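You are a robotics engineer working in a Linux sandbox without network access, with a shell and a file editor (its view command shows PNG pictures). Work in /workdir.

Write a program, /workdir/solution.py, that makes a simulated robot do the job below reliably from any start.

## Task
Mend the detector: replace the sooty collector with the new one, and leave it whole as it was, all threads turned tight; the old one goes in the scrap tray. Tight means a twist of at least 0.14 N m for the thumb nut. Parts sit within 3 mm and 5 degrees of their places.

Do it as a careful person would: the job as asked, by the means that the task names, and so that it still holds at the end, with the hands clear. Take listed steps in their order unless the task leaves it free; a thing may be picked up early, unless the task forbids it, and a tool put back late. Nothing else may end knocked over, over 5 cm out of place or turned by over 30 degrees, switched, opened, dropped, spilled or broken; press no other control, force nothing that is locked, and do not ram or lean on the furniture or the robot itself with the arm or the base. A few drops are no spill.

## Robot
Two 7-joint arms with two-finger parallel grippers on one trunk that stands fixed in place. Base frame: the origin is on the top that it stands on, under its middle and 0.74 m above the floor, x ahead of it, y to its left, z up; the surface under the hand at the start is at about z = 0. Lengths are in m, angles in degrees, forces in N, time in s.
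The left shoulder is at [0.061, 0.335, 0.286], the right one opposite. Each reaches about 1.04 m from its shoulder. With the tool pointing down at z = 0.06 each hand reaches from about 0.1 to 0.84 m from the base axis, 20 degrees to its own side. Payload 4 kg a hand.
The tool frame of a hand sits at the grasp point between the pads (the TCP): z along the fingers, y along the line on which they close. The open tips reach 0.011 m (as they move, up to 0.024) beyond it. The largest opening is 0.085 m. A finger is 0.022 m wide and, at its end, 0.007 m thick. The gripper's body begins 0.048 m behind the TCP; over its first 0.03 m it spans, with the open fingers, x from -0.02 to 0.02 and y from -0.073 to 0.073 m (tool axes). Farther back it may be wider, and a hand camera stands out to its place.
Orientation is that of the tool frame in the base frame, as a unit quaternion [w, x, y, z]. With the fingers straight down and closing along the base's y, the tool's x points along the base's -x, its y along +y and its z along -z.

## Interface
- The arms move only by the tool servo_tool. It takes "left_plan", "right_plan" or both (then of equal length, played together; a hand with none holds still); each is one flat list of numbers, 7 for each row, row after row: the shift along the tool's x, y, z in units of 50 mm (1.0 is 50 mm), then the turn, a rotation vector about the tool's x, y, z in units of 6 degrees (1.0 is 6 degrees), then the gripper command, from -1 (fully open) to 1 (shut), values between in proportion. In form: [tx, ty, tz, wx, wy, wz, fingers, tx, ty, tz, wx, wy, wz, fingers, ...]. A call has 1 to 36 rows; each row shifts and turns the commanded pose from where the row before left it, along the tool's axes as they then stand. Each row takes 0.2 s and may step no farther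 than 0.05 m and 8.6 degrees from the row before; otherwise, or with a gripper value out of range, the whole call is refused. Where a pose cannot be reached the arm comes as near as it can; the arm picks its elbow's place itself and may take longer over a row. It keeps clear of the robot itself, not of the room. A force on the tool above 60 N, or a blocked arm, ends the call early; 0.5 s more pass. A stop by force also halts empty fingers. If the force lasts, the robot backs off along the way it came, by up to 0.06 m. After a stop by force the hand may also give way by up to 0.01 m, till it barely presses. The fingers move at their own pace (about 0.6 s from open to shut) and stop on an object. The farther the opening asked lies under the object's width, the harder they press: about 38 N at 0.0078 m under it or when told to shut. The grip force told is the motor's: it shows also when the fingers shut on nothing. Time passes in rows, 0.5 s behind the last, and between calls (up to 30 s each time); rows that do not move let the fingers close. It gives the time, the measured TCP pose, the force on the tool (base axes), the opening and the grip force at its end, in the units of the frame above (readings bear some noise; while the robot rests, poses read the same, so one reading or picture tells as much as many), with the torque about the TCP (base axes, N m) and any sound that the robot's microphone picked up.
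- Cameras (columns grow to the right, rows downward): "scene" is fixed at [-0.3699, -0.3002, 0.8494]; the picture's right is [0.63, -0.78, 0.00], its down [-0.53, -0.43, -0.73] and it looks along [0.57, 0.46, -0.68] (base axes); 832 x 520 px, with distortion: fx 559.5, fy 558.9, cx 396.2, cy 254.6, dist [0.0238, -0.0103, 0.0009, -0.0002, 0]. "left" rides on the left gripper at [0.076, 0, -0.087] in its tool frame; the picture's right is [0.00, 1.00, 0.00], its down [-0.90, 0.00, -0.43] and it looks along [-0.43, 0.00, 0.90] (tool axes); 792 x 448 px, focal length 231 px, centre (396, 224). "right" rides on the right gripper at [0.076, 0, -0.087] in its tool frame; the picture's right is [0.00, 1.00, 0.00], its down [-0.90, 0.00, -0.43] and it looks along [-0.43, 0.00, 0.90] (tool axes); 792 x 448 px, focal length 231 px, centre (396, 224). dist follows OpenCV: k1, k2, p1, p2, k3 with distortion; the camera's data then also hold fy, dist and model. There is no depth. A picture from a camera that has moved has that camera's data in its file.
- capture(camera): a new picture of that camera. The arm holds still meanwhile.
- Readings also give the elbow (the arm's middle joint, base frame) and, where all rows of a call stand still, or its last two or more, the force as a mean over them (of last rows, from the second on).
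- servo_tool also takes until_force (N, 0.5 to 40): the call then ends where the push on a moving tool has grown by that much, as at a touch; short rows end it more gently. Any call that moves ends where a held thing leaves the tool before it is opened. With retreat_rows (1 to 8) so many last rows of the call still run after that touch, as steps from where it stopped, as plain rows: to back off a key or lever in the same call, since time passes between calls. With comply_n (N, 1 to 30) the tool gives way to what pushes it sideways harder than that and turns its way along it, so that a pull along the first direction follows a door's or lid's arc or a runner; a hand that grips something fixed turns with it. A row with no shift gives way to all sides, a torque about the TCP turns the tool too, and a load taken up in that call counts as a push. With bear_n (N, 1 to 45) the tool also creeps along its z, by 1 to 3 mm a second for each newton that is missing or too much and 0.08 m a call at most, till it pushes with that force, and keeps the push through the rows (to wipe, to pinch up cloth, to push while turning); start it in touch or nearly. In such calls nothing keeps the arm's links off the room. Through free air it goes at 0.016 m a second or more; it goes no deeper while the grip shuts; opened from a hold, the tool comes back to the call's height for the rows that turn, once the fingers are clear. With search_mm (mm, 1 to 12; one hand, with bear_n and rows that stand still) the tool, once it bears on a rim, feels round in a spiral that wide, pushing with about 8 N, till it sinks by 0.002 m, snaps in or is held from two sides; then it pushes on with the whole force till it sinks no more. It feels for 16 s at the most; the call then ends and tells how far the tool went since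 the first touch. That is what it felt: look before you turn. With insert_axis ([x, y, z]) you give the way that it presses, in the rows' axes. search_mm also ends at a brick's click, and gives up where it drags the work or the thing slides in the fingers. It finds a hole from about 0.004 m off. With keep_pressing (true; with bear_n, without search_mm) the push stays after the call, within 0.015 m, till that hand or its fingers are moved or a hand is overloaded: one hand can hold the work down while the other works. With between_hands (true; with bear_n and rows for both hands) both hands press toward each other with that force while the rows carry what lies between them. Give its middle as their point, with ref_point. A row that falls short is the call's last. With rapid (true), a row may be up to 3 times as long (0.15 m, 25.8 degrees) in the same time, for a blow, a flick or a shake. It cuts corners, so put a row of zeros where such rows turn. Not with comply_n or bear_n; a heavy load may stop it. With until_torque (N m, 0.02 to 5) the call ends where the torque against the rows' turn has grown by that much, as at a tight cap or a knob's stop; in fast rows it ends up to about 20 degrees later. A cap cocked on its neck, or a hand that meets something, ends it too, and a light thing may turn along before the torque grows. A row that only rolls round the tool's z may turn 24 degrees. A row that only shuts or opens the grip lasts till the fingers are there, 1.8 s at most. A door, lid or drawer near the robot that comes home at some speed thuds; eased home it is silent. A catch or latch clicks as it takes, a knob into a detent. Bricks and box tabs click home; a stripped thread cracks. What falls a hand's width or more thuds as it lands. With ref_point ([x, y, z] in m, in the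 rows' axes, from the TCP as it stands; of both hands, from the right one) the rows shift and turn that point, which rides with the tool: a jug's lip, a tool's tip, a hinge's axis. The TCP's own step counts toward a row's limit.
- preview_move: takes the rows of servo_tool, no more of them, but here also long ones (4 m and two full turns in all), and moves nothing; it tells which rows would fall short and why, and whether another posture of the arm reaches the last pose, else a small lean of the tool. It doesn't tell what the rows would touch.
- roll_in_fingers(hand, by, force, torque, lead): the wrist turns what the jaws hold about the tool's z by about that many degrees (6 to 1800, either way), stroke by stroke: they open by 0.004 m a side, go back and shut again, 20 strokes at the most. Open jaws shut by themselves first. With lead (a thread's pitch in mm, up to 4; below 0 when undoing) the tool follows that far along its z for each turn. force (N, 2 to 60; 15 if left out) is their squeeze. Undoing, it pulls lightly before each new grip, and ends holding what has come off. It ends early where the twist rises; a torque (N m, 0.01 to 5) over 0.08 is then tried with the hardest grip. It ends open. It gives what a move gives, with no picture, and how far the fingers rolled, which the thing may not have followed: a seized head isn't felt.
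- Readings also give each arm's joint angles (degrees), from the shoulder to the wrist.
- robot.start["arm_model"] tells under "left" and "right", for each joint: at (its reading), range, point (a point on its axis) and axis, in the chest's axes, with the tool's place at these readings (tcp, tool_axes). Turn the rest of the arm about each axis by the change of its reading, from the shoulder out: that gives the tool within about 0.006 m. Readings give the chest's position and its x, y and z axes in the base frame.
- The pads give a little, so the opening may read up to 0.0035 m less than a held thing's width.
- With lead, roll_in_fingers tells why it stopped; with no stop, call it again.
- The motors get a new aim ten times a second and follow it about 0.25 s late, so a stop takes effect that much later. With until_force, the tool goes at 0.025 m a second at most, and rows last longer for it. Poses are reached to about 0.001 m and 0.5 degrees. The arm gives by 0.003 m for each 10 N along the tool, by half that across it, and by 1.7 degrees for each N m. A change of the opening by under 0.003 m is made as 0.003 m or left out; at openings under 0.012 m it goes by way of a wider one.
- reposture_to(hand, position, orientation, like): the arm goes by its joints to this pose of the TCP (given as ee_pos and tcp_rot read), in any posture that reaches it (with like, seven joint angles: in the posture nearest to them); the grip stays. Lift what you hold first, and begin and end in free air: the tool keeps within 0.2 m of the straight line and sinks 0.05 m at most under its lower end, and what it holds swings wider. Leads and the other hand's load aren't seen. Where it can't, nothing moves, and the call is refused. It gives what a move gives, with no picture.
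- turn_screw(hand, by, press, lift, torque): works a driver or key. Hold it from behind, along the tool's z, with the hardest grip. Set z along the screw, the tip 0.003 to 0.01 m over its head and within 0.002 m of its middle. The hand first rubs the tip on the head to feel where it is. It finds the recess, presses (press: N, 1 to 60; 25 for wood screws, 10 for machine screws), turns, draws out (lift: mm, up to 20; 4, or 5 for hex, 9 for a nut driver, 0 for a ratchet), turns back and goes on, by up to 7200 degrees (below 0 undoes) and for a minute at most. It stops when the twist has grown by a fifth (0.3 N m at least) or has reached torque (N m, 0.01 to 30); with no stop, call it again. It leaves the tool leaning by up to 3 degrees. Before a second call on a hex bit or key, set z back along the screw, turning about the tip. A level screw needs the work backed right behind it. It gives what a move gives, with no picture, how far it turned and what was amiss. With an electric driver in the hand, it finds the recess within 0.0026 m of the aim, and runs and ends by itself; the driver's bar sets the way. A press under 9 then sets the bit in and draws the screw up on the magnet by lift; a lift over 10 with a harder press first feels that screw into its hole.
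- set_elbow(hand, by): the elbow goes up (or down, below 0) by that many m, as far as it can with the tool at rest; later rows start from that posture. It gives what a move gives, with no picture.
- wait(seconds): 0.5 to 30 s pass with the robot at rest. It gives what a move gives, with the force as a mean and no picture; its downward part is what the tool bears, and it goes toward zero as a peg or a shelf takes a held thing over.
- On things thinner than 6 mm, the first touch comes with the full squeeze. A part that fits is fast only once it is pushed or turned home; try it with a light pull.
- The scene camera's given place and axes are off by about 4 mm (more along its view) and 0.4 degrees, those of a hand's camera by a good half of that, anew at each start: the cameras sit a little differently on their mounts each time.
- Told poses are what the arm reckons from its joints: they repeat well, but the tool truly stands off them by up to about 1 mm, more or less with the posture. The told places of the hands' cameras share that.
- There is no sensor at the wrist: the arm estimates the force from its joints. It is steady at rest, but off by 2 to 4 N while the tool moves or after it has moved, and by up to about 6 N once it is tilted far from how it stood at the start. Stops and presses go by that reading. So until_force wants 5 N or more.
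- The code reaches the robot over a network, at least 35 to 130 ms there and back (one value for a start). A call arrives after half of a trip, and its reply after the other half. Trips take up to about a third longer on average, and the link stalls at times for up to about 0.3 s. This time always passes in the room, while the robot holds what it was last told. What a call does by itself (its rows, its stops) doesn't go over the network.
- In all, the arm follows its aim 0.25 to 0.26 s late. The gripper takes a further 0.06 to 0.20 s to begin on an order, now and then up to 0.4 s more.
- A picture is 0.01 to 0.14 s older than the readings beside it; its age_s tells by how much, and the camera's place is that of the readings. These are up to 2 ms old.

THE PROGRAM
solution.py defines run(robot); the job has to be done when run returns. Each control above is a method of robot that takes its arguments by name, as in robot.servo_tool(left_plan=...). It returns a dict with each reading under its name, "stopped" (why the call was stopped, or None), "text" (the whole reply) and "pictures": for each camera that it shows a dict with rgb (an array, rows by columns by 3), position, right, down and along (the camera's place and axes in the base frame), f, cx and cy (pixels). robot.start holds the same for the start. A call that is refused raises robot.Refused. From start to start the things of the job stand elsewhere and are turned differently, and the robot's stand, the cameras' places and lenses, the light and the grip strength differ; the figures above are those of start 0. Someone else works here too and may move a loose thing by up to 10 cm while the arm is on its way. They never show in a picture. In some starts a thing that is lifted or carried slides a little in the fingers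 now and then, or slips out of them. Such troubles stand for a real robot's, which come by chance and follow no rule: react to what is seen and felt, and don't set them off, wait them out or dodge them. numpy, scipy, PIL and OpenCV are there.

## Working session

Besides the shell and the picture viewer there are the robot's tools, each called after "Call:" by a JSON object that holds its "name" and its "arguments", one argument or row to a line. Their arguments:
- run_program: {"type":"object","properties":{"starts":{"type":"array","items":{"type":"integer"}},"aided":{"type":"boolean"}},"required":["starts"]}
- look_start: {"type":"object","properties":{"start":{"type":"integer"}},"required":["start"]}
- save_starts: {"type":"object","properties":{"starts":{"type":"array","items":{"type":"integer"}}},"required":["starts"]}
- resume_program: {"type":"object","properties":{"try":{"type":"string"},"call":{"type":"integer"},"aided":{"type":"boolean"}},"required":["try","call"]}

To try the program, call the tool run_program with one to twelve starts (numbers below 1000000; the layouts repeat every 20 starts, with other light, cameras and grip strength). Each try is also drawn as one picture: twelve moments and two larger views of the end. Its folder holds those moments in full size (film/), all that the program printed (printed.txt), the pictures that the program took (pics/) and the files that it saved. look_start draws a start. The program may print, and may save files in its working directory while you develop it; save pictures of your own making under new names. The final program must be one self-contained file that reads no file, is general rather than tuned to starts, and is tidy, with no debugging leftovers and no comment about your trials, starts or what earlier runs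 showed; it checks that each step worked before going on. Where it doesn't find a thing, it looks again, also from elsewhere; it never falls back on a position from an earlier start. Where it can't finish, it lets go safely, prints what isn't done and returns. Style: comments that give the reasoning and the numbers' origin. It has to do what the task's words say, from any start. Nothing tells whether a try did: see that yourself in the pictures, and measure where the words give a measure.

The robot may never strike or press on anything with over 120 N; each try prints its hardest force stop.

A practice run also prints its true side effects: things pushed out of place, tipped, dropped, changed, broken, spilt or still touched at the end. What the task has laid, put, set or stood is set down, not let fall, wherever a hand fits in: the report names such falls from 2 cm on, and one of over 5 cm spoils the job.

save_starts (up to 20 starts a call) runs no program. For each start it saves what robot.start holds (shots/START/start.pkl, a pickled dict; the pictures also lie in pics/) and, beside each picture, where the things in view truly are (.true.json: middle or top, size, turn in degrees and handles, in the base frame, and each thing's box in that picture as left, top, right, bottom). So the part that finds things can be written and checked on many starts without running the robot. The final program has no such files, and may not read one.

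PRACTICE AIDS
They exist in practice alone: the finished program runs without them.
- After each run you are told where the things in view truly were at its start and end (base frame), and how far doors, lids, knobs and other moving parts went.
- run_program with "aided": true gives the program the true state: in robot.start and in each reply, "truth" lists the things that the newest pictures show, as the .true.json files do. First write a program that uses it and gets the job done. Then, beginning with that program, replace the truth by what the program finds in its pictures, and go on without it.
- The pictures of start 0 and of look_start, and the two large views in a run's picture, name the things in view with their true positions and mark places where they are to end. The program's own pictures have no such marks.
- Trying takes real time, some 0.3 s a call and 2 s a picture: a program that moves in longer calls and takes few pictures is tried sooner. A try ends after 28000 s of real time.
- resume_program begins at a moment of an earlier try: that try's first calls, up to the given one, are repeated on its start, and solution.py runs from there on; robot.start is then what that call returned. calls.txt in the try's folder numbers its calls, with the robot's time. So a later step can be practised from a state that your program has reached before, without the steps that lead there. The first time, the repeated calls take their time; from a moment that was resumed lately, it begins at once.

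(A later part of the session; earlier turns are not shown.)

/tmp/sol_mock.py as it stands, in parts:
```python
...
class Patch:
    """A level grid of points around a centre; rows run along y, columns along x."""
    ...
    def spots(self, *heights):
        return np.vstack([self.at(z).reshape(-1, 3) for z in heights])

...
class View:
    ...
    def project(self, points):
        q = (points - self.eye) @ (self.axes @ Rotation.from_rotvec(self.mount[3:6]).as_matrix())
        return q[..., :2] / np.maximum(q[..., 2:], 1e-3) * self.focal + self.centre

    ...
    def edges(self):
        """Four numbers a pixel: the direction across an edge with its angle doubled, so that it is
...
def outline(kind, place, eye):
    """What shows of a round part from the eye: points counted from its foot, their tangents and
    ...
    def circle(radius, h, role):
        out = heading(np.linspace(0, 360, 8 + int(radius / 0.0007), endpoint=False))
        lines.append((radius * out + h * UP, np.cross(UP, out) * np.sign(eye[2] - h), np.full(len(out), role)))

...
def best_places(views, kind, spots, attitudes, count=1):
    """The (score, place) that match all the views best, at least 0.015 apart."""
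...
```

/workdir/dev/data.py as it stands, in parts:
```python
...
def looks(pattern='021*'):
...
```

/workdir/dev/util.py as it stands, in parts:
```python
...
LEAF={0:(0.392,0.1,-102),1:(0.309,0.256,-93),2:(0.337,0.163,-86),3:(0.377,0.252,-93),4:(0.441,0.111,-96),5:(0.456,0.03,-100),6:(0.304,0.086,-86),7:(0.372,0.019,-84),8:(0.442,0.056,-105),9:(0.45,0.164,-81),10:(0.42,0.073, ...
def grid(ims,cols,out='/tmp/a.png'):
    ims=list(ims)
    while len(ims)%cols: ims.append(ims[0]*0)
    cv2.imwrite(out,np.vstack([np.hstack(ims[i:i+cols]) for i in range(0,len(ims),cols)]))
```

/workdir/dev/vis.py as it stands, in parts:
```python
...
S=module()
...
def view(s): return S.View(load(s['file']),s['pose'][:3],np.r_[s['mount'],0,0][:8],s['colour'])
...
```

```bash
cd /workdir && sed -n 262,326p src/g_job.py; cat build.sh; cat dev/shim.py; cat dev/vis.py dev/data.py dev/leadset.py; ls runs 2>/dev/null | tail -20; ls
```

```text
                    raise Lost
                turned = wrap(part.place[3] - planned[3])
                if part.place[4] != planned[4] or apart(part.place, planned) > 0.006 or abs(turned) > 12:
                    continue
                pose = np.r_[part.place[:3] + turn(turned) @ (pose - planned)[:3], pose[3] + turned, pose[4]]
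            hand.move(raised(pose, pose[2] + HOVER - 0.012))
            # The tips may graze the table 0.002 early; anything higher is in the way.
            hand.feel(pose[2], force=10, step=0.005, over=pose)
            if hand.pose[2] < pose[2] + 0.003:
                if part.seated or part.place[4]:
                    return option._replace(pose=pose), False
                # A second look, as it may have been moved meanwhile; the two give its height too.
                beside = hand.look()
                if not vanished(beside, kind, part.place):
                    place, agree = fit([above, beside], kind, part.place)
                    exact = agree > 0.35 and apart(place, part.place) < 0.003 and abs(place[2]) < 0.006
                    part.place = place if exact else part.place
                    return option._replace(pose=pose), exact
            hand.move(raised(pose, pose[2] + HOVER))
        raise Failure(f"could not get the fingers around the {part.name}")

    def grip(self, part, option, measured):
        hand, kind, place = self.hand, part.kind, part.place
        hand.set_opening(None)
        widths = [2 * radius for radius, _, _ in kind.sections] if place[4] else [kind.width]
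        if not min(widths) - 0.0025 < hand.opening < max(widths) + 0.0025:
            self.back_off(kind)
            raise Lost
        hand.read(self.robot.wait(seconds=0.5))
        if part.seated:
            part.seat_yaw = place[3] = option.pose[3]
        foot = orientation(hand.pose).T @ (place[:3] - hand.pose[:3])
        foot[1] = 0.0       # the jaws centre it
        if place[4]:
            tilt = np.copysign(place[4], option.tilt or 90 - abs(wrap(place[3] - hand.pose[3])))
            self.load = Load(part, foot, 0.0, hand.pose[4] - tilt, option.tilt)
        else:
            self.load = Load(part, foot, place[3] - option.pose[3], hand.pose[4], 0.0, measured and not option.pose[4])
        hand.holding = True

    def back_off(self, kind):
        self.hand.set_opening(max(self.hand.opening, kind.width) + 0.018)
        self.load = None
        self.hand.move(raised(self.hand.pose, self.hand.pose[2] + HOVER))

    def take(self, part, pitch):
        """Grip a part and draw it straight up till it is clear, even should it slide in the fingers."""
        hand, kind = self.hand, part.kind
        if kind is NUT and part.seated:
            self.unscrew(part)
        else:
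            self.grip(part, *self.reach_for(part, lambda place: grasps(kind, place, pitch)))
        foot = self.load.place(hand.pose)[2]
        rise = max(self.bench.height_under(part, part.spot) - foot, 0) + kind.reach + 0.005
        if hand.feel(hand.pose[2] + rise, force=20, step=0.005):
            self.back_off(kind)
            raise Lost
        part.seated = False

    def set_down(self, pose):
        """Lower the load from above a pose till it stands, and let go."""
        hand, load = self.hand, self.load
        level = load.part.kind.spot(load.place(pose))[2]
        hand.feel(pose[2] - 0.015, step=0.004, over=pose)
        load.part.place = raised(load.released(hand.pose), level + load.part.kind.span(load.tilt)[0])
#!/bin/bash
cd /workdir; cat src/[a-g]_*.py "$@" > solution.py; python -m py_compile solution.py && wc -l solution.py


# ---- development shim ----
import time as _time, traceback as _tb, pickle as _pk
_LOG=open('log.txt','w'); _STATE={}
def _fmt(x):
    if isinstance(x,Option): return f'O({x.cost:.1f} {_fmt(x.pose)} t{x.tilt:.0f})'
    if isinstance(x,Part): return x.name
    if isinstance(x,Kind): return f'K{x.width}'
    if isinstance(x,np.ndarray):
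        if x.size>8: return f'arr{x.shape}'
        return '['+' '.join(f'{v:.4f}' if i<3 and abs(v)<1 else f'{v:.1f}' for i,v in enumerate(x.ravel()))+']'
    if isinstance(x,float): return f'{x:.3f}'
    if isinstance(x,View): return 'V'
    if isinstance(x,(list,tuple)):
        return f'list{len(x)}' if len(x)>5 else '('+' '.join(_fmt(v) for v in x)+')'
    if callable(x): return 'f'
    return str(x)[:90]
def _log(*a): _LOG.write(f"{_STATE.get('n',0)} t={_STATE.get('t',0):.0f} "+'  '*_STATE.get('d',0)+' '.join(_fmt(x) for x in a)+'\n'); _LOG.flush()
def _truth(name=None):
    out=[]
    for t in _STATE.get('truth',[]):
        if t['name'] in('leaflet',) or 'centre' not in t: continue
        if name is None or t['name'].split()[-1] in name and (not name.endswith('collector') or t['name']==name): out.append(f"{t['name'][:5]}{t['centre']}y{t.get('yaw')}t{t.get('tilt')}")
    return ' '.join(out)
def _wrap(owner,name,before=False,after=None,args=True):
    f=globals()[name] if owner is None else getattr(owner,name)
    def g(*a,**k):
        shown=(a if owner is None else a[1:]) if args else ()
        if before: _log('>',name,*shown)
        _STATE['d']=_STATE.get('d',0)+before; c=_time.process_time()
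        try: o=f(*a,**k)
        except (Lost,Failure) as e:
            _STATE['d']-=before; _log('!',name,type(e).__name__,str(e)); raise
        _STATE['d']-=before; c=_time.process_time()-c
        if not before or o is not None or after: _log('<' if before else '=',name,*(() if before else shown),'->',o,*(after(*a) if after else ()),f'cpu{c:.0f}' if c>3 and not before else '')
        return o
    if owner is None: globals()[name]=g
    else: setattr(owner,name,g)
_T=lambda name:'\n          T '+_truth(name) if _STATE.get('truth') else ''
class _S(str): pass
_fmt0=_fmt
def _fmt(x): return x if isinstance(x,_S) else _fmt0(x)
for _n in('search','carry','take','park','unscrew','tighten','fit_on','scrapped','withdraw','sweep'): _wrap(Job,_n,True)
_wrap(Job,'approach',args=False)
_wrap(Job,'leads',args=False)
_wrap(Job,'pitch_for_tray')
_wrap(Job,'find_tray',args=False,after=lambda s,*a:(s.bench.tray,))
_wrap(Job,'sight',args=False,after=lambda s,p,*a:(p,p.place,_S(_T(p.name))))
_wrap(Job,'reach_for',args=False,after=lambda s,p,*a:(p,p.place))
_wrap(Job,'grip',args=False,after=lambda s,p,*a:(s.hand.opening*1000,s.load.foot,s.load.pitch,s.load.tilt,s.load.exact))
_wrap(Job,'set_down',after=lambda s,*a:(s.hand.pose,))
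_wrap(Job,'load_stray',after=lambda s,*a:(s.load.place(s.hand.pose),_S(_T(s.load.part.name))))
_stray=stray
def stray(*a):
    o=_stray(*a); _log('stray mm',float(o*1000),a[1],a[3]); return o
for _n in('locate','fit','calibrate'): _wrap(None,_n,args=False)
_wrap(Hand,'feel',after=lambda s,*a:(s.pose[2]*1000,))
_wrap(Hand,'twist',after=lambda s,*a:(s.stopped or '',s.opening*1000,_STATE.get('moment')))
_steps=Job.steps
def _steps2(self):
    def mk(name,step):
        def g():
            _STATE['d']=0; _log('STEP',name); _LOG.write('          T '+_truth()+'\n'); step()
        return g
    return [(n,mk(n,s)) for n,s in _steps(self)]
Job.steps=_steps2
_LOOKS=[]
_look=Hand.look
def _look2(self,*a,**k):
    v=_look(self,*a,**k); _LOOKS.append(dict(told=v.told,mount=v.mount,colour=v.table_colour,truth=_STATE.get('truth'),pose=self.pose.copy(),opening=self.opening,n=_STATE['n'])); return v
Hand.look=_look2
class _Robot:
    def __init__(s,r): s._r=r; s.start=r.start; s.Refused=r.Refused
    def __getattr__(s,k):
        f=getattr(s._r,k)
        def g(**kw):
            _STATE['n']=_STATE.get('n',0)+1
            try: o=f(**kw)
            except s.Refused as e: _log('   refused',k,str(e)); raise
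            if 'time_s' in o: _STATE['t']=o['time_s']
            if o.get('truth'): _STATE['truth']=o['truth']
            for d in('left','right'):
                if d+'_plan' in kw and d+'_moment' in o: _STATE['moment']=o[d+'_moment']
            extra=[l[:200] for l in o['text'].split('\n') if l and not l.startswith(('left_','right_','chest','time')) and 'joints allow' not in l]
            if k=='preview_move':
                if 'fall short' in o['text']: _log('   preview',o['text'][:90].replace('\n',' '),o['text'][90:180].replace('\n',' '))
            elif k!='capture' and extra and not (len(extra)==1 and ('the force on the tool changed' in extra[0])): _LOG.write(f"{_STATE['n']}    reply {extra}\n")
            return o
        return g
_run=run
def run(robot):
    try: _run(_Robot(robot))
    except Exception: _LOG.write(_tb.format_exc()); print(_tb.format_exc()[-700:])
    _LOG.write('END T '+_truth()+'\n'); _LOG.close(); _pk.dump(_LOOKS,open('looks.pkl','wb'))
import sys,importlib.util,glob; sys.path.insert(0,'/workdir/dev')
from data import *
def module(pat='[a-c]'):
    src=''.join(open(f).read() for f in sorted(glob.glob(f'/workdir/src/{pat}_*.py'))); fn=f'/tmp/sol_{os.getpid()}.py'; open(fn,'w').write(src)
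    spec=importlib.util.spec_from_file_location('solv',fn); S=importlib.util.module_from_spec(spec); sys.modules['solv']=S; spec.loader.exec_module(S); return S
S=module()
KIND={'thumb nut':S.NUT,'detector chimney':S.CHIMNEY,'insulator ring':S.RING,'new collector':S.COLLECTOR,'sooty collector':S.SOOTY}
def view(s): return S.View(load(s['file']),s['pose'][:3],np.r_[s['mount'],0,0][:8],s['colour'])
def draw(v,kind,place,size=200):
    pts,tan,bore=S.outline(kind,place,v.eye); uv=v.project(pts+place[:3]); c=(uv.max(0)+uv.min(0))/2; w=int(max(uv.max(0)-uv.min(0))*1.4)+4
    im=np.clip(v.rgb*130,0,255).astype(np.uint8)[:,:,::-1].copy(); k=size/w
    M=np.array([[k,0,size/2-k*c[0]],[0,k,size/2-k*c[1]]]); out=cv2.warpAffine(im,M,(size,size),flags=cv2.INTER_CUBIC)
    for p,b in zip(uv@M[:,:2].T+M[:,2],bore): cv2.circle(out,tuple(int(round(x)) for x in p),1,(0,255,0) if b else (0,0,255),-1)
    return out
def cases(pattern,maxd=0.3,zmax=0.04):
    for s in looks(pattern):
        v=None
        for t in s['truth'] or []:
            if t['name'] in KIND and 'centre' in t and t['centre'][2]<zmax:
                c=np.array(t['centre']); d=np.linalg.norm(c-s['told'])
                if d>maxd: continue
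                v=v or view(s); u,w=v.project(c)
                if 60<u<730 and 30<w<235: yield s,v,t,d
import sys,pickle; sys.path.insert(0,'/workdir/dev')
from util import *
def sights(pattern='02*'):
    out=[]
    for f in sorted(glob.glob(f'/workdir/runs/{pattern}/sights.pkl')):
        run=os.path.basename(os.path.dirname(f)); js={}
        for j in glob.glob(os.path.dirname(f)+'/pics/*.json'):
            if 'scene' in j or 'true' in j: continue
            js.setdefault(tuple(json.load(open(j))['position']),[]).append(j[:-5]+'.png')
        for s in pickle.load(open(f,'rb')):
            c=js.get(tuple(s['told']))
            if not c: continue
            s['file']=sorted(c)[0]; s['run']=run
            key={'sooty collector':'sooty collector','new collector':'new collector','chimney':'detector chimney','clamp plate':'clamp plate','insulator ring':'insulator ring'}.get(s['name'],'thumb nut')
            T=[t for t in (s['truth'] or []) if t['name']==key]
            h={'thumb nut':.014,'insulator ring':.014,'clamp plate':.01,'detector chimney':.066}.get(key,.044)
            T.sort(key=lambda t:np.linalg.norm(np.array(t['centre'])-(s['place'][:3]+[0,0,h/2])))
            s['T']=T[0] if T else None; s['key']=key; s['h']=h
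            out.append(s)
    return out
def looks(pattern='021*'):
    out=[]
    for f in sorted(glob.glob(f'/workdir/runs/{pattern}/looks.pkl')):
        run=os.path.basename(os.path.dirname(f)); js={}
        for j in glob.glob(os.path.dirname(f)+'/pics/*.json'):
            if 'scene' in j or 'true' in j: continue
            js.setdefault(tuple(json.load(open(j))['position']),[]).append(j[:-5]+'.png')
        for s in pickle.load(open(f,'rb')):
            c=js.get(tuple(s['told']))
            if not c: continue
            c=sorted(c,key=lambda f:abs(int(os.path.basename(f).split('_')[0])-s['n'])); s['file']=c[0]; s['run']=run; out.append(s)
    return out
"""cases for testing the search: (view, bench, part, truth)"""
import sys; sys.path.insert(0,'/workdir/dev')
import vis; from vis import *
S=vis.S=module('[a-f]')
KIND={'thumb nut':S.NUT,'detector chimney':S.CHIMNEY,'insulator ring':S.RING,'new collector':S.COLLECTOR,'sooty collector':S.SOOTY,'clamp plate':S.PLATE}
def view(s): return S.View(load(s['file']),s['pose'][:3],np.r_[s['mount'],0,0][:8],s['colour'])
def bench_for(run,L,s):
    st=int(run.split('start')[1])%20; b=S.Bench(np.array(DET[st]),90.0)
    tr=[t for x in L for t in x['truth'] or [] if t['name']=='scrap tray'][0]; b.tray=(np.array((tr.get('centre') or tr.get('top'))[:2]),tr['yaw'])
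    b.parts=[S.Part(k,'',np.array([*p,k.seat,90,0.])) for k,p in zip((S.NUT,S.NUT,S.PLATE,S.CHIMNEY),b.studs+[b.centre]*2)]
    b.map_table(view(L[0]))
    b.parts=[]; T=[]
    for t in s['truth'] or []:
        if t['name'] in KIND and 'centre' in t and t['centre'][2]>0:
            k=KIND[t['name']]; c=np.array(t['centre']); tilt=min(k.tilts,key=lambda x:abs(x-t.get('tilt',0)))
            if t['name']=='insulator ring' and abs(c[2]-0.049)<0.002: continue
            pl=np.r_[c-[0,0,k.height/2],t['yaw'],0] if tilt==0 else k.resting(np.r_[c[:2],0],0,tilt)
            b.parts.append(S.Part(k,t['name'],pl,seated=bool(c[2]>0.06))); T.append(t)
    return b,T
def leadcases(pattern,want):
    runs=sorted({os.path.basename(os.path.dirname(f)) for f in glob.glob(f'/workdir/runs/{pattern}/looks.pkl')})
    for run in runs:
        L=looks(run)
        for s in L:
            if not any(want(s,t) for t in s['truth'] or [] if t['name'] in KIND and 'centre' in t): continue
            v=view(s); b,T=bench_for(run,L,s)
            for p,t in zip(b.parts,T):
                if want(s,t):
                    c=np.array(t['centre']); u=v.project(c)
                    if 25<u[0]<767 and 20<u[1]<250 and not b.hidden(c,v.eye,np.maximum(b.known_heights((p,)),b.unknown)): yield s,v,b,p,t
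023_start15
023_start19
023_start2
024_start10
024_start15
024_start19
024_start2
025_start19
026_start2
026_start3
026_start4
026_start7
027_start2
027_start3
027_start4
027_start7
028_start0
028_start1
028_start10
028_start19
__pycache__
build.sh
dev
pics
runs
shots
solution.py
src
src_old
start0
```

```bash
cd /workdir && cat dev/util.py && cat > /tmp/l1.py <<'E'
import sys; sys.path.insert(0,'/workdir/dev')
from vis import *
ims=[]
for pat in ('028_start1','028_start0'):
  for s in looks(pat):
    for t in s['truth'] or []:
        if t['name']=='new collector' and 'centre' in t and t.get('tilt',0)>60:
            v=view(s); c=np.array(t['centre']); u=v.project(c); d=np.linalg.norm(c-v.eye)
            if 30<u[0]<760 and 20<u[1]<400:
                w=int(0.12/d*231); k=240/w
                im=np.clip(v.rgb*130,0,255).astype(np.uint8)[:,:,::-1].copy()
                M=np.array([[k,0,120-k*u[0]],[0,k,120-k*u[1]]]); o=cv2.warpAffine(im,M,(240,240),flags=cv2.INTER_CUBIC)
                cv2.putText(o,f"{pat[-2:]} n{s['n']} d{d:.2f}",(3,14),0,0.45,(0,0,255),1); ims.append(o)
                print(pat,s['n'],t)
print(len(ims))
while len(ims)%6: ims.append(np.zeros((240,240,3),np.uint8))
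cv2.imwrite('/tmp/a.png',np.vstack([np.hstack(ims[i:i+6]) for i in range(0,min(len(ims),30),6)]))
E
python /tmp/l1.py | tail -5
```

```text
import glob,json,os,re,cv2,numpy as np
def load(f):
    d=json.load(open(f[:-4]+'.json')); d['rgb']=cv2.imread(f)[:,:,::-1].copy(); d['file']=f; return d
def pics(run,hand=True):
    fs=sorted(glob.glob(f'/workdir/runs/{run}/pics/*.png'),key=lambda f:int(os.path.basename(f).split('_')[0]))
    return [load(f) for f in fs if 'scene' not in f and not os.path.basename(f).startswith('000')]
DET={s:(0.138,0.135) for s in range(20)}
DET.update({1:(0.038,0.135),15:(0.038,0.135),5:(0.138,0.085),13:(0.138,0.085),10:(0.138,0.185),16:(0.138,0.185),19:(0.062,-0.135)})
NEW=dict(enumerate([(.115,.047),(.115,.117),(.182,-.018),(.258,-.018),(.281,.146),(.056,-.145),(.091,-.031),(.017,.235),(.231,.239),(.145,.011),(.045,-.105),(.271,.095),(.066,.241),(.084,.199),(.174,.26),(.162,.089),(.158,-.009),(.261,.187),(.087,.068),(.148,.03)]))
LEAF={0:(0.392,0.1,-102),1:(0.309,0.256,-93),2:(0.337,0.163,-86),3:(0.377,0.252,-93),4:(0.441,0.111,-96),5:(0.456,0.03,-100),6:(0.304,0.086,-86),7:(0.372,0.019,-84),8:(0.442,0.056,-105),9:(0.45,0.164,-81),10:(0.42,0.073,-87),11:(0.455,0.137,-94),12:(0.464,0.118,-101),13:(0.446,0.186,-84),14:(0.343,0.192,-91),15:(0.346,0.171,-107),16:(0.359,0.214,-101),17:(0.456,0.194,-104),18:(0.426,0.1,-84),19:(-0.239,-0.089,93)}
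def grid(ims,cols,out='/tmp/a.png'):
    ims=list(ims)
    while len(ims)%cols: ims.append(ims[0]*0)
    cv2.imwrite(out,np.vstack([np.hstack(ims[i:i+cols]) for i in range(0,len(ims),cols)]))
028_start1 105 {'name': 'new collector', 'centre': [0.141, 0.064, 0.011], 'size': [0.026, 0.025, 0.044], 'yaw': 171.0, 'tilt': 98, 'foot_top_z': [-0.009, 0.03]}
028_start1 109 {'name': 'new collector', 'centre': [0.141, 0.064, 0.011], 'size': [0.026, 0.025, 0.044], 'yaw': 171.0, 'tilt': 98, 'foot_top_z': [-0.009, 0.03]}
028_start0 139 {'name': 'new collector', 'centre': [0.096, -0.02, 0.011], 'size': [0.026, 0.025, 0.044], 'yaw': -4.0, 'tilt': 98, 'foot_top_z': [-0.009, 0.03]}
028_start0 143 {'name': 'new collector', 'centre': [0.096, -0.02, 0.011], 'size': [0.026, 0.025, 0.044], 'yaw': -4.0, 'tilt': 98, 'foot_top_z': [-0.009, 0.03]}
16
```

View /tmp/a.png

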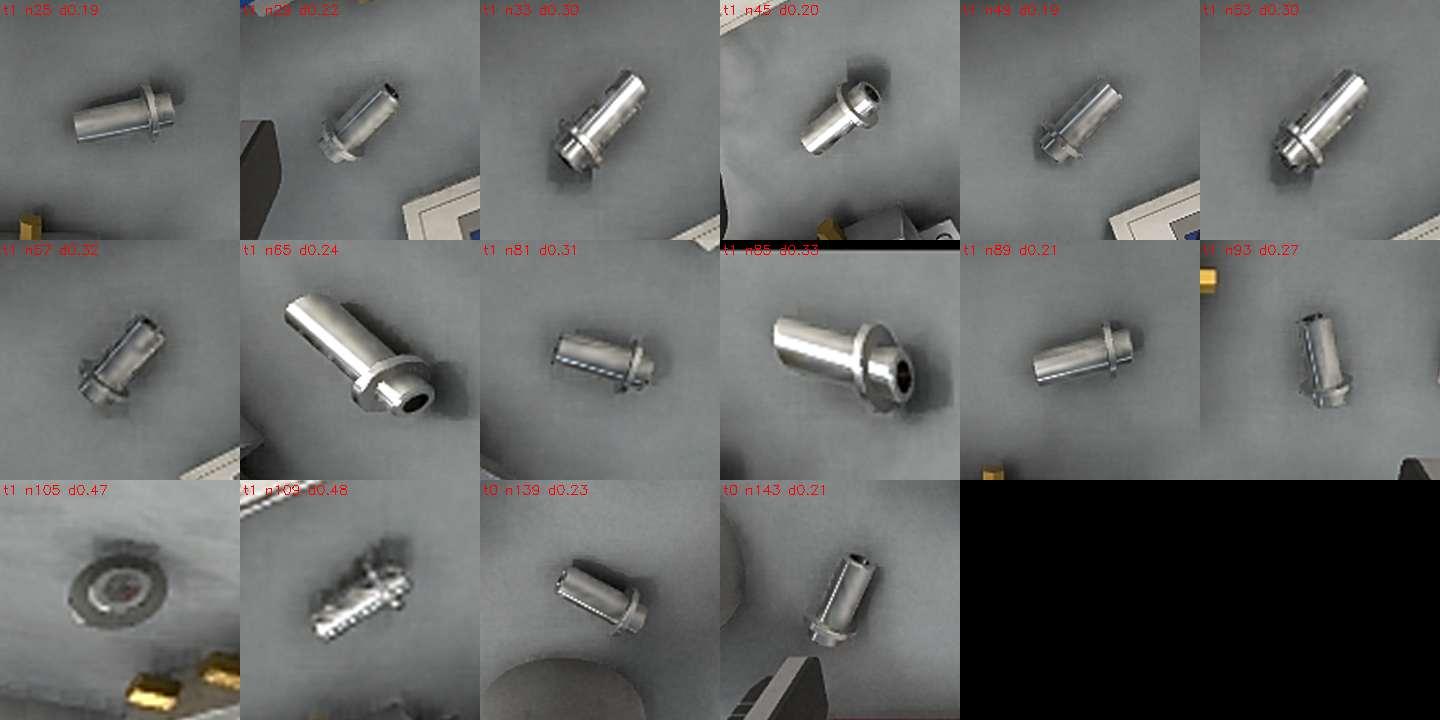

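```bash
cd /workdir && cat /tmp/r1.py; cat /tmp/r2.py; cat dev/lg.sh; cat runs/028_start1/printed.txt | head; ls runs/028_start1; head -60 runs/028_start1/log.txt | cut -c1-220
```

```text
import sys; sys.path.insert(0,'/workdir/dev')
from leadset import *
import pickle,time
part=int(sys.argv[1])
def silhouette(kind,place,eye):
    axes=S.turn(*place[3:]); mid=kind.height/2*S.UP; sight=S.unit(axes.T@(eye-place[:3])-mid)
    a=S.unit(np.cross(sight,[0.3,0.9,0.1])); b=np.cross(sight,a); R=np.hypot(kind.height/2,kind.radius)
    g=S.Patch((0,0),R+0.01,0.003).xy.reshape(-1,2); pts=mid+g[:,:1]*a+g[:,1:]*b
    rays=pts[:,None]+np.linspace(-R,R,21)[:,None]*sight; out,h=np.hypot(rays[...,0],rays[...,1]),rays[...,2]
    d=np.min([np.maximum(out-r,np.maximum(lo-h,h-hi)) for r,lo,hi in kind.sections],axis=(0,2))
    return pts[d<0]@axes.T,pts[(d>0.004)&(d<0.009)]@axes.T
def terms(v,kind,spots,yaw,tilt):
    middle=spots.mean(axis=0); place=kind.resting(middle,yaw,tilt); out=[S.match(v,kind,spots,yaw,tilt)]
    for p in silhouette(kind,place,v.eye):
        uv=np.float32(v.project(p+place[:3]+(spots-middle)[:,None])); out.append(cv2.remap(v.busy,uv[...,0],uv[...,1],cv2.INTER_LINEAR).mean(axis=1))
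    return np.array(out).T
def want(s,t):
    d=np.linalg.norm(np.array(t['centre'])-s['told'])
    if not(0<t['centre'][2]<0.04) or t['name']=='clamp plate' or not 0.12<d<0.42: return False
    return t.get('tilt',0)>20 or hash((s['n']*7919)%101)%(5 if t['name']=='new collector' else 12)==0
R=[]
for i,(s,v,b,p,t) in enumerate(leadcases('02[2348]*',want)):
    if i%2!=part: continue
    grey=cv2.GaussianBlur(v.channels['grey'],(0,0),1.2); slope=np.hypot(cv2.Sobel(grey,cv2.CV_32F,1,0),cv2.Sobel(grey,cv2.CV_32F,0,1))/8
    v.busy=np.float32(np.clip(slope/np.maximum(grey,0.7)/0.02-0.5,0,1))
    v.busy=cv2.morphologyEx(v.busy,cv2.MORPH_CLOSE,np.ones((5,5)))
    spots=b.worth_matching(p,v)
    if not len(spots): continue
    att=[(yaw,tilt) for tilt in p.kind.tilts for yaw in (np.arange(0,360,20.) if tilt%180 else [0.0])]
    tiles=np.unique(np.floor((spots-spots.min(axis=0))/0.05),axis=0,return_inverse=True)[1].ravel()
    sc=np.zeros((len(spots),len(att),3),np.float32)
    for tile in np.unique(tiles):
        for c,a in enumerate(att): sc[tiles==tile,c]=terms(v,p.kind,spots[tiles==tile],*a)
    keep=sc[...,0]+0.3*(sc[...,1]-sc[...,2])>0.12; r,c=np.nonzero(keep)
    R.append(dict(run=s['run'],n=s['n'],t=t,d=np.linalg.norm(np.array(t['centre'])-s['told']),spots=spots[r].astype(np.float32),tilt=np.float32(att)[c,1],sc=sc[keep]))
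pickle.dump(R,open(f'/tmp/R{part}.pkl','wb')); print(len(R))
import pickle,numpy as np,collections
R=[r for p in(0,1) for r in pickle.load(open(f'/tmp/R{p}.pkl','rb'))]
F={'edge':lambda e,i,b:e,'e+.2(i-b)':lambda e,i,b:e+.2*(i-b),'e+.3(i-b)':lambda e,i,b:e+.3*(i-b),'e+.2i-.3b':lambda e,i,b:e+.2*i-.3*b,'e+.3(i-b)+':lambda e,i,b:e+.3*np.maximum(i-b,0),'e-.3b':lambda e,i,b:e-.3*b,'e*(1.5-b)':lambda e,i,b:e*(1.5-b),'e+.3i-.4b':lambda e,i,b:e+.3*i-.4*b}
for n,f in F.items():
    G=collections.defaultdict(list)
    for r in R:
        s=f(*r['sc'].T); d=np.hypot(*(r['spots'][:,:2]-r['t']['centre'][:2]).T); ok=(d<0.008)&(np.abs(r['tilt']-r['t'].get('tilt',0))<15)
        G[r['t']['name'][:5],r['t'].get('tilt',0)>20].append((s[ok].max() if ok.any() else 0,s[d>0.03].max() if (d>0.03).any() else 0,s[(d<0.03)&~ok].max() if ((d<0.03)&~ok).any() else 0))
    print(n)
    for k in sorted(G):
        a=np.array(G[k]); print('   ',k,len(a),'true p10/50 %.2f %.2f'%tuple(np.percentile(a[:,0],[10,50])),'false p50/90/max %.2f %.2f %.2f'%tuple(np.percentile(a[:,1],[50,90,100])),'top1 %.2f'%np.mean(a[:,0]>a[:,1]),'rightpose %.2f'%np.mean(a[:,0]>a[:,2]))
#!/bin/bash
# lg.sh run from-pattern [n]
sed -n "/$2/,\$p" /workdir/runs/$1/log.txt | grep -v "= locate -> list\|> take\|twist -\|feel 0.1.. -> True 1[12]\|> sweep\|preview\|reply.*torque grew" | sed 's/stopped in row \([0-9]*\).*pose is n/STOP/' | cut -c1-${W:-165} | head -${3:-60}
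Stopped while finding the parts: could not find the new collector.
Not done: finding the parts; taking off the first nut; taking off the second nut; taking off the clamp plate; taking off the chimney; taking off the insulator ring; scrapping the sooty collector; fitting the new collector; fitting the insulator ring; fitting the chimney; fitting the clamp plate; screwing on the first nut; screwing on the second nut; tightening the first nut; checking the scrap tray.
calls.txt
film
film.png
log.txt
looks.pkl
pics
printed.txt
solution.py
0 t=0 STEP finding the parts
          T 
5 t=9 = find_tray -> None ([0.0180 -0.1590] 92.000) 
7 t=15 = approach -> O(0.0 [0.0360 0.1380 0.1600 53.5 0.0] t0) 
11 t=20 = approach -> O(0.0 [0.0360 0.1380 0.1600 -21.5 0.0] t0) 
15 t=26 = approach -> O(0.0 [0.0360 0.1380 0.1600 -96.5 0.0] t0) 
19 t=31 = approach -> O(0.0 [0.0360 0.1380 0.1600 -171.5 0.0] t0) 
21 t=32 = fit -> ([0.0365 0.0855 0.0900 0.0 0.0] 0.938) 
21 t=32 = fit -> ([0.0369 0.1856 0.0900 0.0 0.0] 1.000) 
21 t=32 = fit -> ([0.0368 0.1357 0.0500 0.0 0.0] 1.000) 
21 t=32 = fit -> ([0.0383 0.0864 0.0900 0.0 0.0] 0.948) 
21 t=32 = fit -> ([0.0387 0.1867 0.0900 0.0 0.0] 0.969) 
21 t=32 = fit -> ([0.0387 0.1365 0.0500 0.0 0.0] 1.000) 
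21 t=32 = fit -> ([0.0398 0.0849 0.0900 0.0 0.0] 0.990) 
21 t=32 = fit -> ([0.0403 0.1850 0.0900 0.0 0.0] 0.885) 
21 t=32 = fit -> ([0.0401 0.1348 0.0500 0.0 0.0] 1.000) 
21 t=32 = fit -> ([0.0386 0.0826 0.0900 0.0 0.0] 0.750) 
21 t=32 = fit -> ([0.0389 0.1829 0.0900 0.0 0.0] 1.000) 
21 t=32 = fit -> ([0.0385 0.1327 0.0500 0.0 0.0] 1.000) 
21 t=32 = calibrate -> ([0.0380 0.0847 0.0384 0.2 0.0 0.1] 0.957) 
21 t=32 = find_tray -> None ([0.0180 -0.1620] 88.000) 
21 t=32 > search new collector (V V V V V)
21 t=32   = locate -> list10 
21 t=32   = locate -> list10 
21 t=32   = locate -> list10 
21 t=32   = locate -> list10 
21 t=32   = locate -> list10 
21 t=32   = leads -> ([0.1164 0.1183 0.0000 0.0 0.0] [0.1160 0.1163 0.0000 0.0 0.0] [0.1166 0.1162 0.0000 0.0 0.0] [0.1164 0.1171 0.0000 0.0 0.0]) cpu11
23 t=48   = approach -> O(0.0 [0.1164 0.1183 0.1040 -180.0 0.0] t0) 
27 t=56   = approach -> O(0.0 [0.1164 0.1183 0.1040 -30.0 0.0] t0) 
29 t=57   = locate -> ((0.054 [0.1037 0.1023 0.0145 0.0 98.5])) 
29 t=57   = sight -> False new collector [0.1164 0.1183 0.0000 0.0 0.0] 
          T new c[0.141, 0.064, 0.011]y171.0t98 
31 t=61   = approach -> O(0.0 [0.2000 0.0000 0.2200 -30.0 0.0] t0) 
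33 t=62   = locate -> list10 
33 t=62   = leads -> ([0.2563 -0.2232 0.0000 0.0 0.0] [0.1503 0.0448 0.0000 0.0 0.0]) 
35 t=68   = approach -> O(0.0 [0.2563 -0.2232 0.1040 -60.0 0.0] t0) 
39 t=74   = approach -> O(0.0 [0.2563 -0.2232 0.1040 -150.0 0.0] t0) 
41 t=75   = locate -> ((0.027 [0.2662 -0.2521 0.0145 120.0 98.5])) 
41 t=75   = sight -> False new collector [0.2563 -0.2232 0.0000 0.0 0.0] 
          T new c[0.141, 0.064, 0.011]y171.0t98 
43 t=80   = approach -> O(0.0 [0.1503 0.0448 0.1040 -210.0 0.0] t0) 
47 t=89   = approach -> O(0.0 [0.1503 0.0448 0.1040 -30.0 0.0] t0) 
49 t=90   = locate -> ((0.216 [0.1471 0.0424 0.0145 100.0 98.5])) 
49 t=90   = sight -> False new collector [0.1503 0.0448 0.0000 0.0 0.0] 
          T new c[0.141, 0.064, 0.011]y171.0t98 
51 t=93   = approach -> O(0.0 [0.2000 0.0000 0.2200 -30.0 0.0] t0) 
53 t=94   = locate -> list10 
53 t=94   = leads -> ([0.2569 -0.2232 0.0000 0.0 0.0]) 
55 t=100   = approach -> O(0.0 [0.2000 0.1600 0.2200 -30.0 0.0] t0) 
57 t=101   = locate -> list10 
57 t=101   = leads -> ([0.2558 -0.0622 0.0000 0.0 0.0]) 
59 t=107   = approach -> O(0.0 [0.2558 -0.0622 0.1040 -30.0 0.0] t0) 
63 t=112   = approach -> O(0.0 [0.2558 -0.0622 0.1040 -120.0 0.0] t0) 
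65 t=113   = locate -> ((0.030 [0.2867 -0.0344 0.0145 240.0 98.5])) 
65 t=113   = sight -> False new collector [0.2558 -0.0622 0.0000 0.0 0.0] 
          T new c[0.141, 0.064, 0.011]y171.0t98 
67 t=117   = approach -> O(0.0 [0.2000 -0.1600 0.2200 -120.0 0.0] t0) 
69 t=118   = locate -> list10 
69 t=118   = leads -> ([0.2740 -0.3861 0.0000 0.0 0.0]) 
```

```bash
cd /workdir && cat > /tmp/l2.py <<'E'
import sys; sys.path.insert(0,'/workdir/dev')
from vis import *
ims=[]
for pat in ('028_start1','028_start0'):
  for s in looks(pat):
    for t in s['truth'] or []:
        if t['name']=='new collector' and 'centre' in t and t.get('tilt',0)>60 and s['n'] in (25,29,33,45,57,89,93,139,143):
            v=view(s); c=np.array(t['centre']); u=v.project(c); d=np.linalg.norm(c-v.eye)
            if 30<u[0]<760 and 20<u[1]<400:
                Z=160; w=int(0.10/d*231); k=Z/w
                im=np.clip(v.rgb*130,0,255).astype(np.uint8)[:,:,::-1].copy()
                M=np.array([[k,0,Z/2-k*u[0]],[0,k,Z/2-k*u[1]]]); W=lambda im:cv2.warpAffine(im,M,(Z,Z),flags=cv2.INTER_CUBIC)
                (sc,pl),=S.best_places([v],S.COLLECTOR,S.Patch(c,0.002,0.0005).spots(0.0),[(y,98.5) for y in np.arange(0,360,3.)])
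                o=W(im); o2=o.copy(); pts,tan,role=S.outline(S.COLLECTOR,pl,v.eye)
                for p,b in zip(v.project(pts+pl[:3])@M[:,:2].T+M[:,2],role): cv2.circle(o2,tuple(int(round(x)) for x in p),1,(0,255,0) if b else (0,0,255),-1)
                cv2.putText(o2,f"{sc:.2f} y{pl[3]:.0f}",(3,14),0,0.45,(0,0,255),1)
                g=lambda a:cv2.cvtColor(W(np.uint8(np.clip(a,0,1)*255)),cv2.COLOR_GRAY2BGR)
                ims.append(np.vstack([o,o2,g(1-v.channels['plain']),g(np.linalg.norm(v.edges[...,:2],axis=2))]))
cv2.imwrite('/tmp/a.png',np.hstack(ims))
E
python /tmp/l2.py | tail -5
```

```text
(no output)
```

View /tmp/a.png

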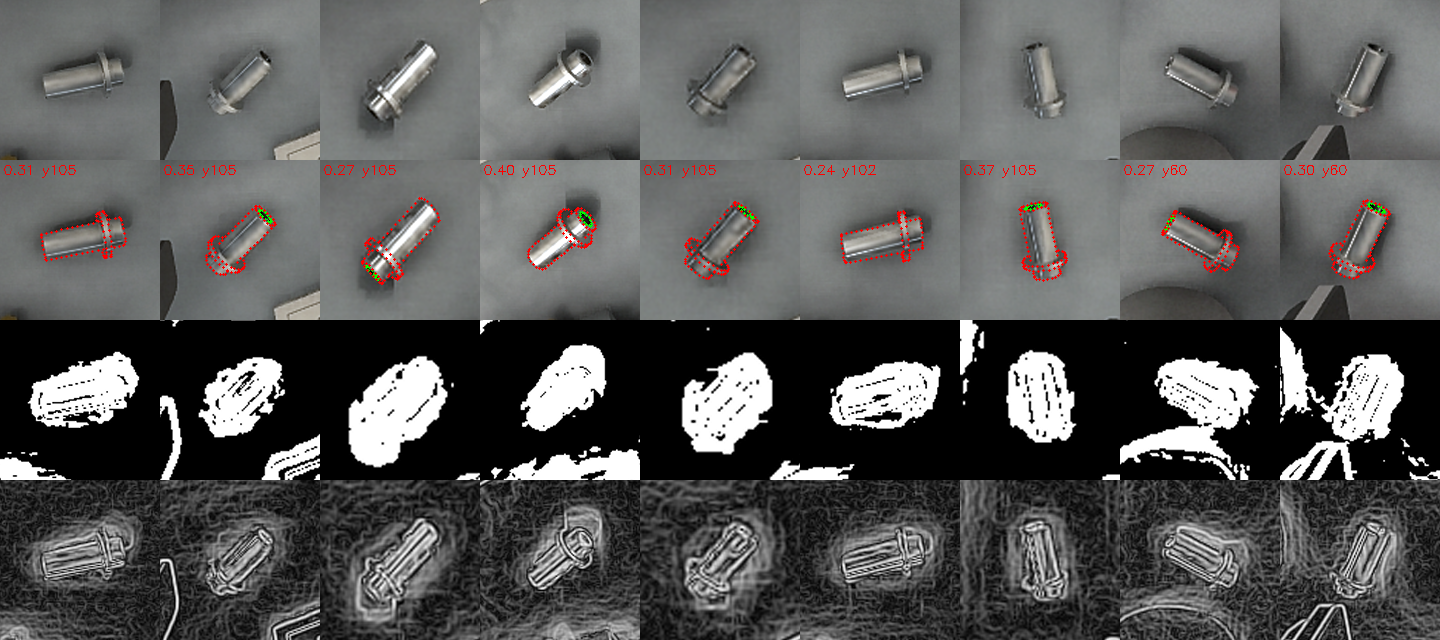

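```bash
cd /workdir && cat > /tmp/l3.py <<'E'
import sys; sys.path.insert(0,'/workdir/dev')
from vis import *
def detail(v):
    root=np.sqrt(v.channels['grey']); f=np.abs(cv2.GaussianBlur(root,(0,0),0.8)-cv2.GaussianBlur(root,(0,0),1.6))
    return cv2.GaussianBlur(f,(0,0),1.0)
ims=[]
for pat,ns in (('028_start1',(5,25,33,89)),('028_start0',(139,)),('028_start19',(5,)),('024_start2',(5,)),('028_start10',(5,))):
  for s in looks(pat):
    if s['n'] in ns:
        v=view(s); d=detail(v); print(pat,s['n'],np.percentile(d[:220],[25,50,75]).round(4))
        ims.append(np.hstack([np.clip(v.rgb*130,0,255).astype(np.uint8)[:300,:,::-1],cv2.cvtColor(np.uint8(np.clip(d/0.012,0,1)*255)[:300],cv2.COLOR_GRAY2BGR)]))
cv2.imwrite('/tmp/a.png',np.vstack(ims[:5]))
E
python /tmp/l3.py | tail -12
```

```text
028_start1 5 [0.0011 0.0016 0.0037]
028_start1 25 [0.001  0.0014 0.0021]
028_start1 33 [0.0011 0.0016 0.0069]
028_start1 89 [0.001  0.0014 0.0019]
028_start0 139 [0.0014 0.0018 0.0024]
028_start19 5 [0.0015 0.0021 0.0034]
024_start2 5 [0.0013 0.0018 0.0029]
028_start10 5 [0.0022 0.0029 0.0042]
```

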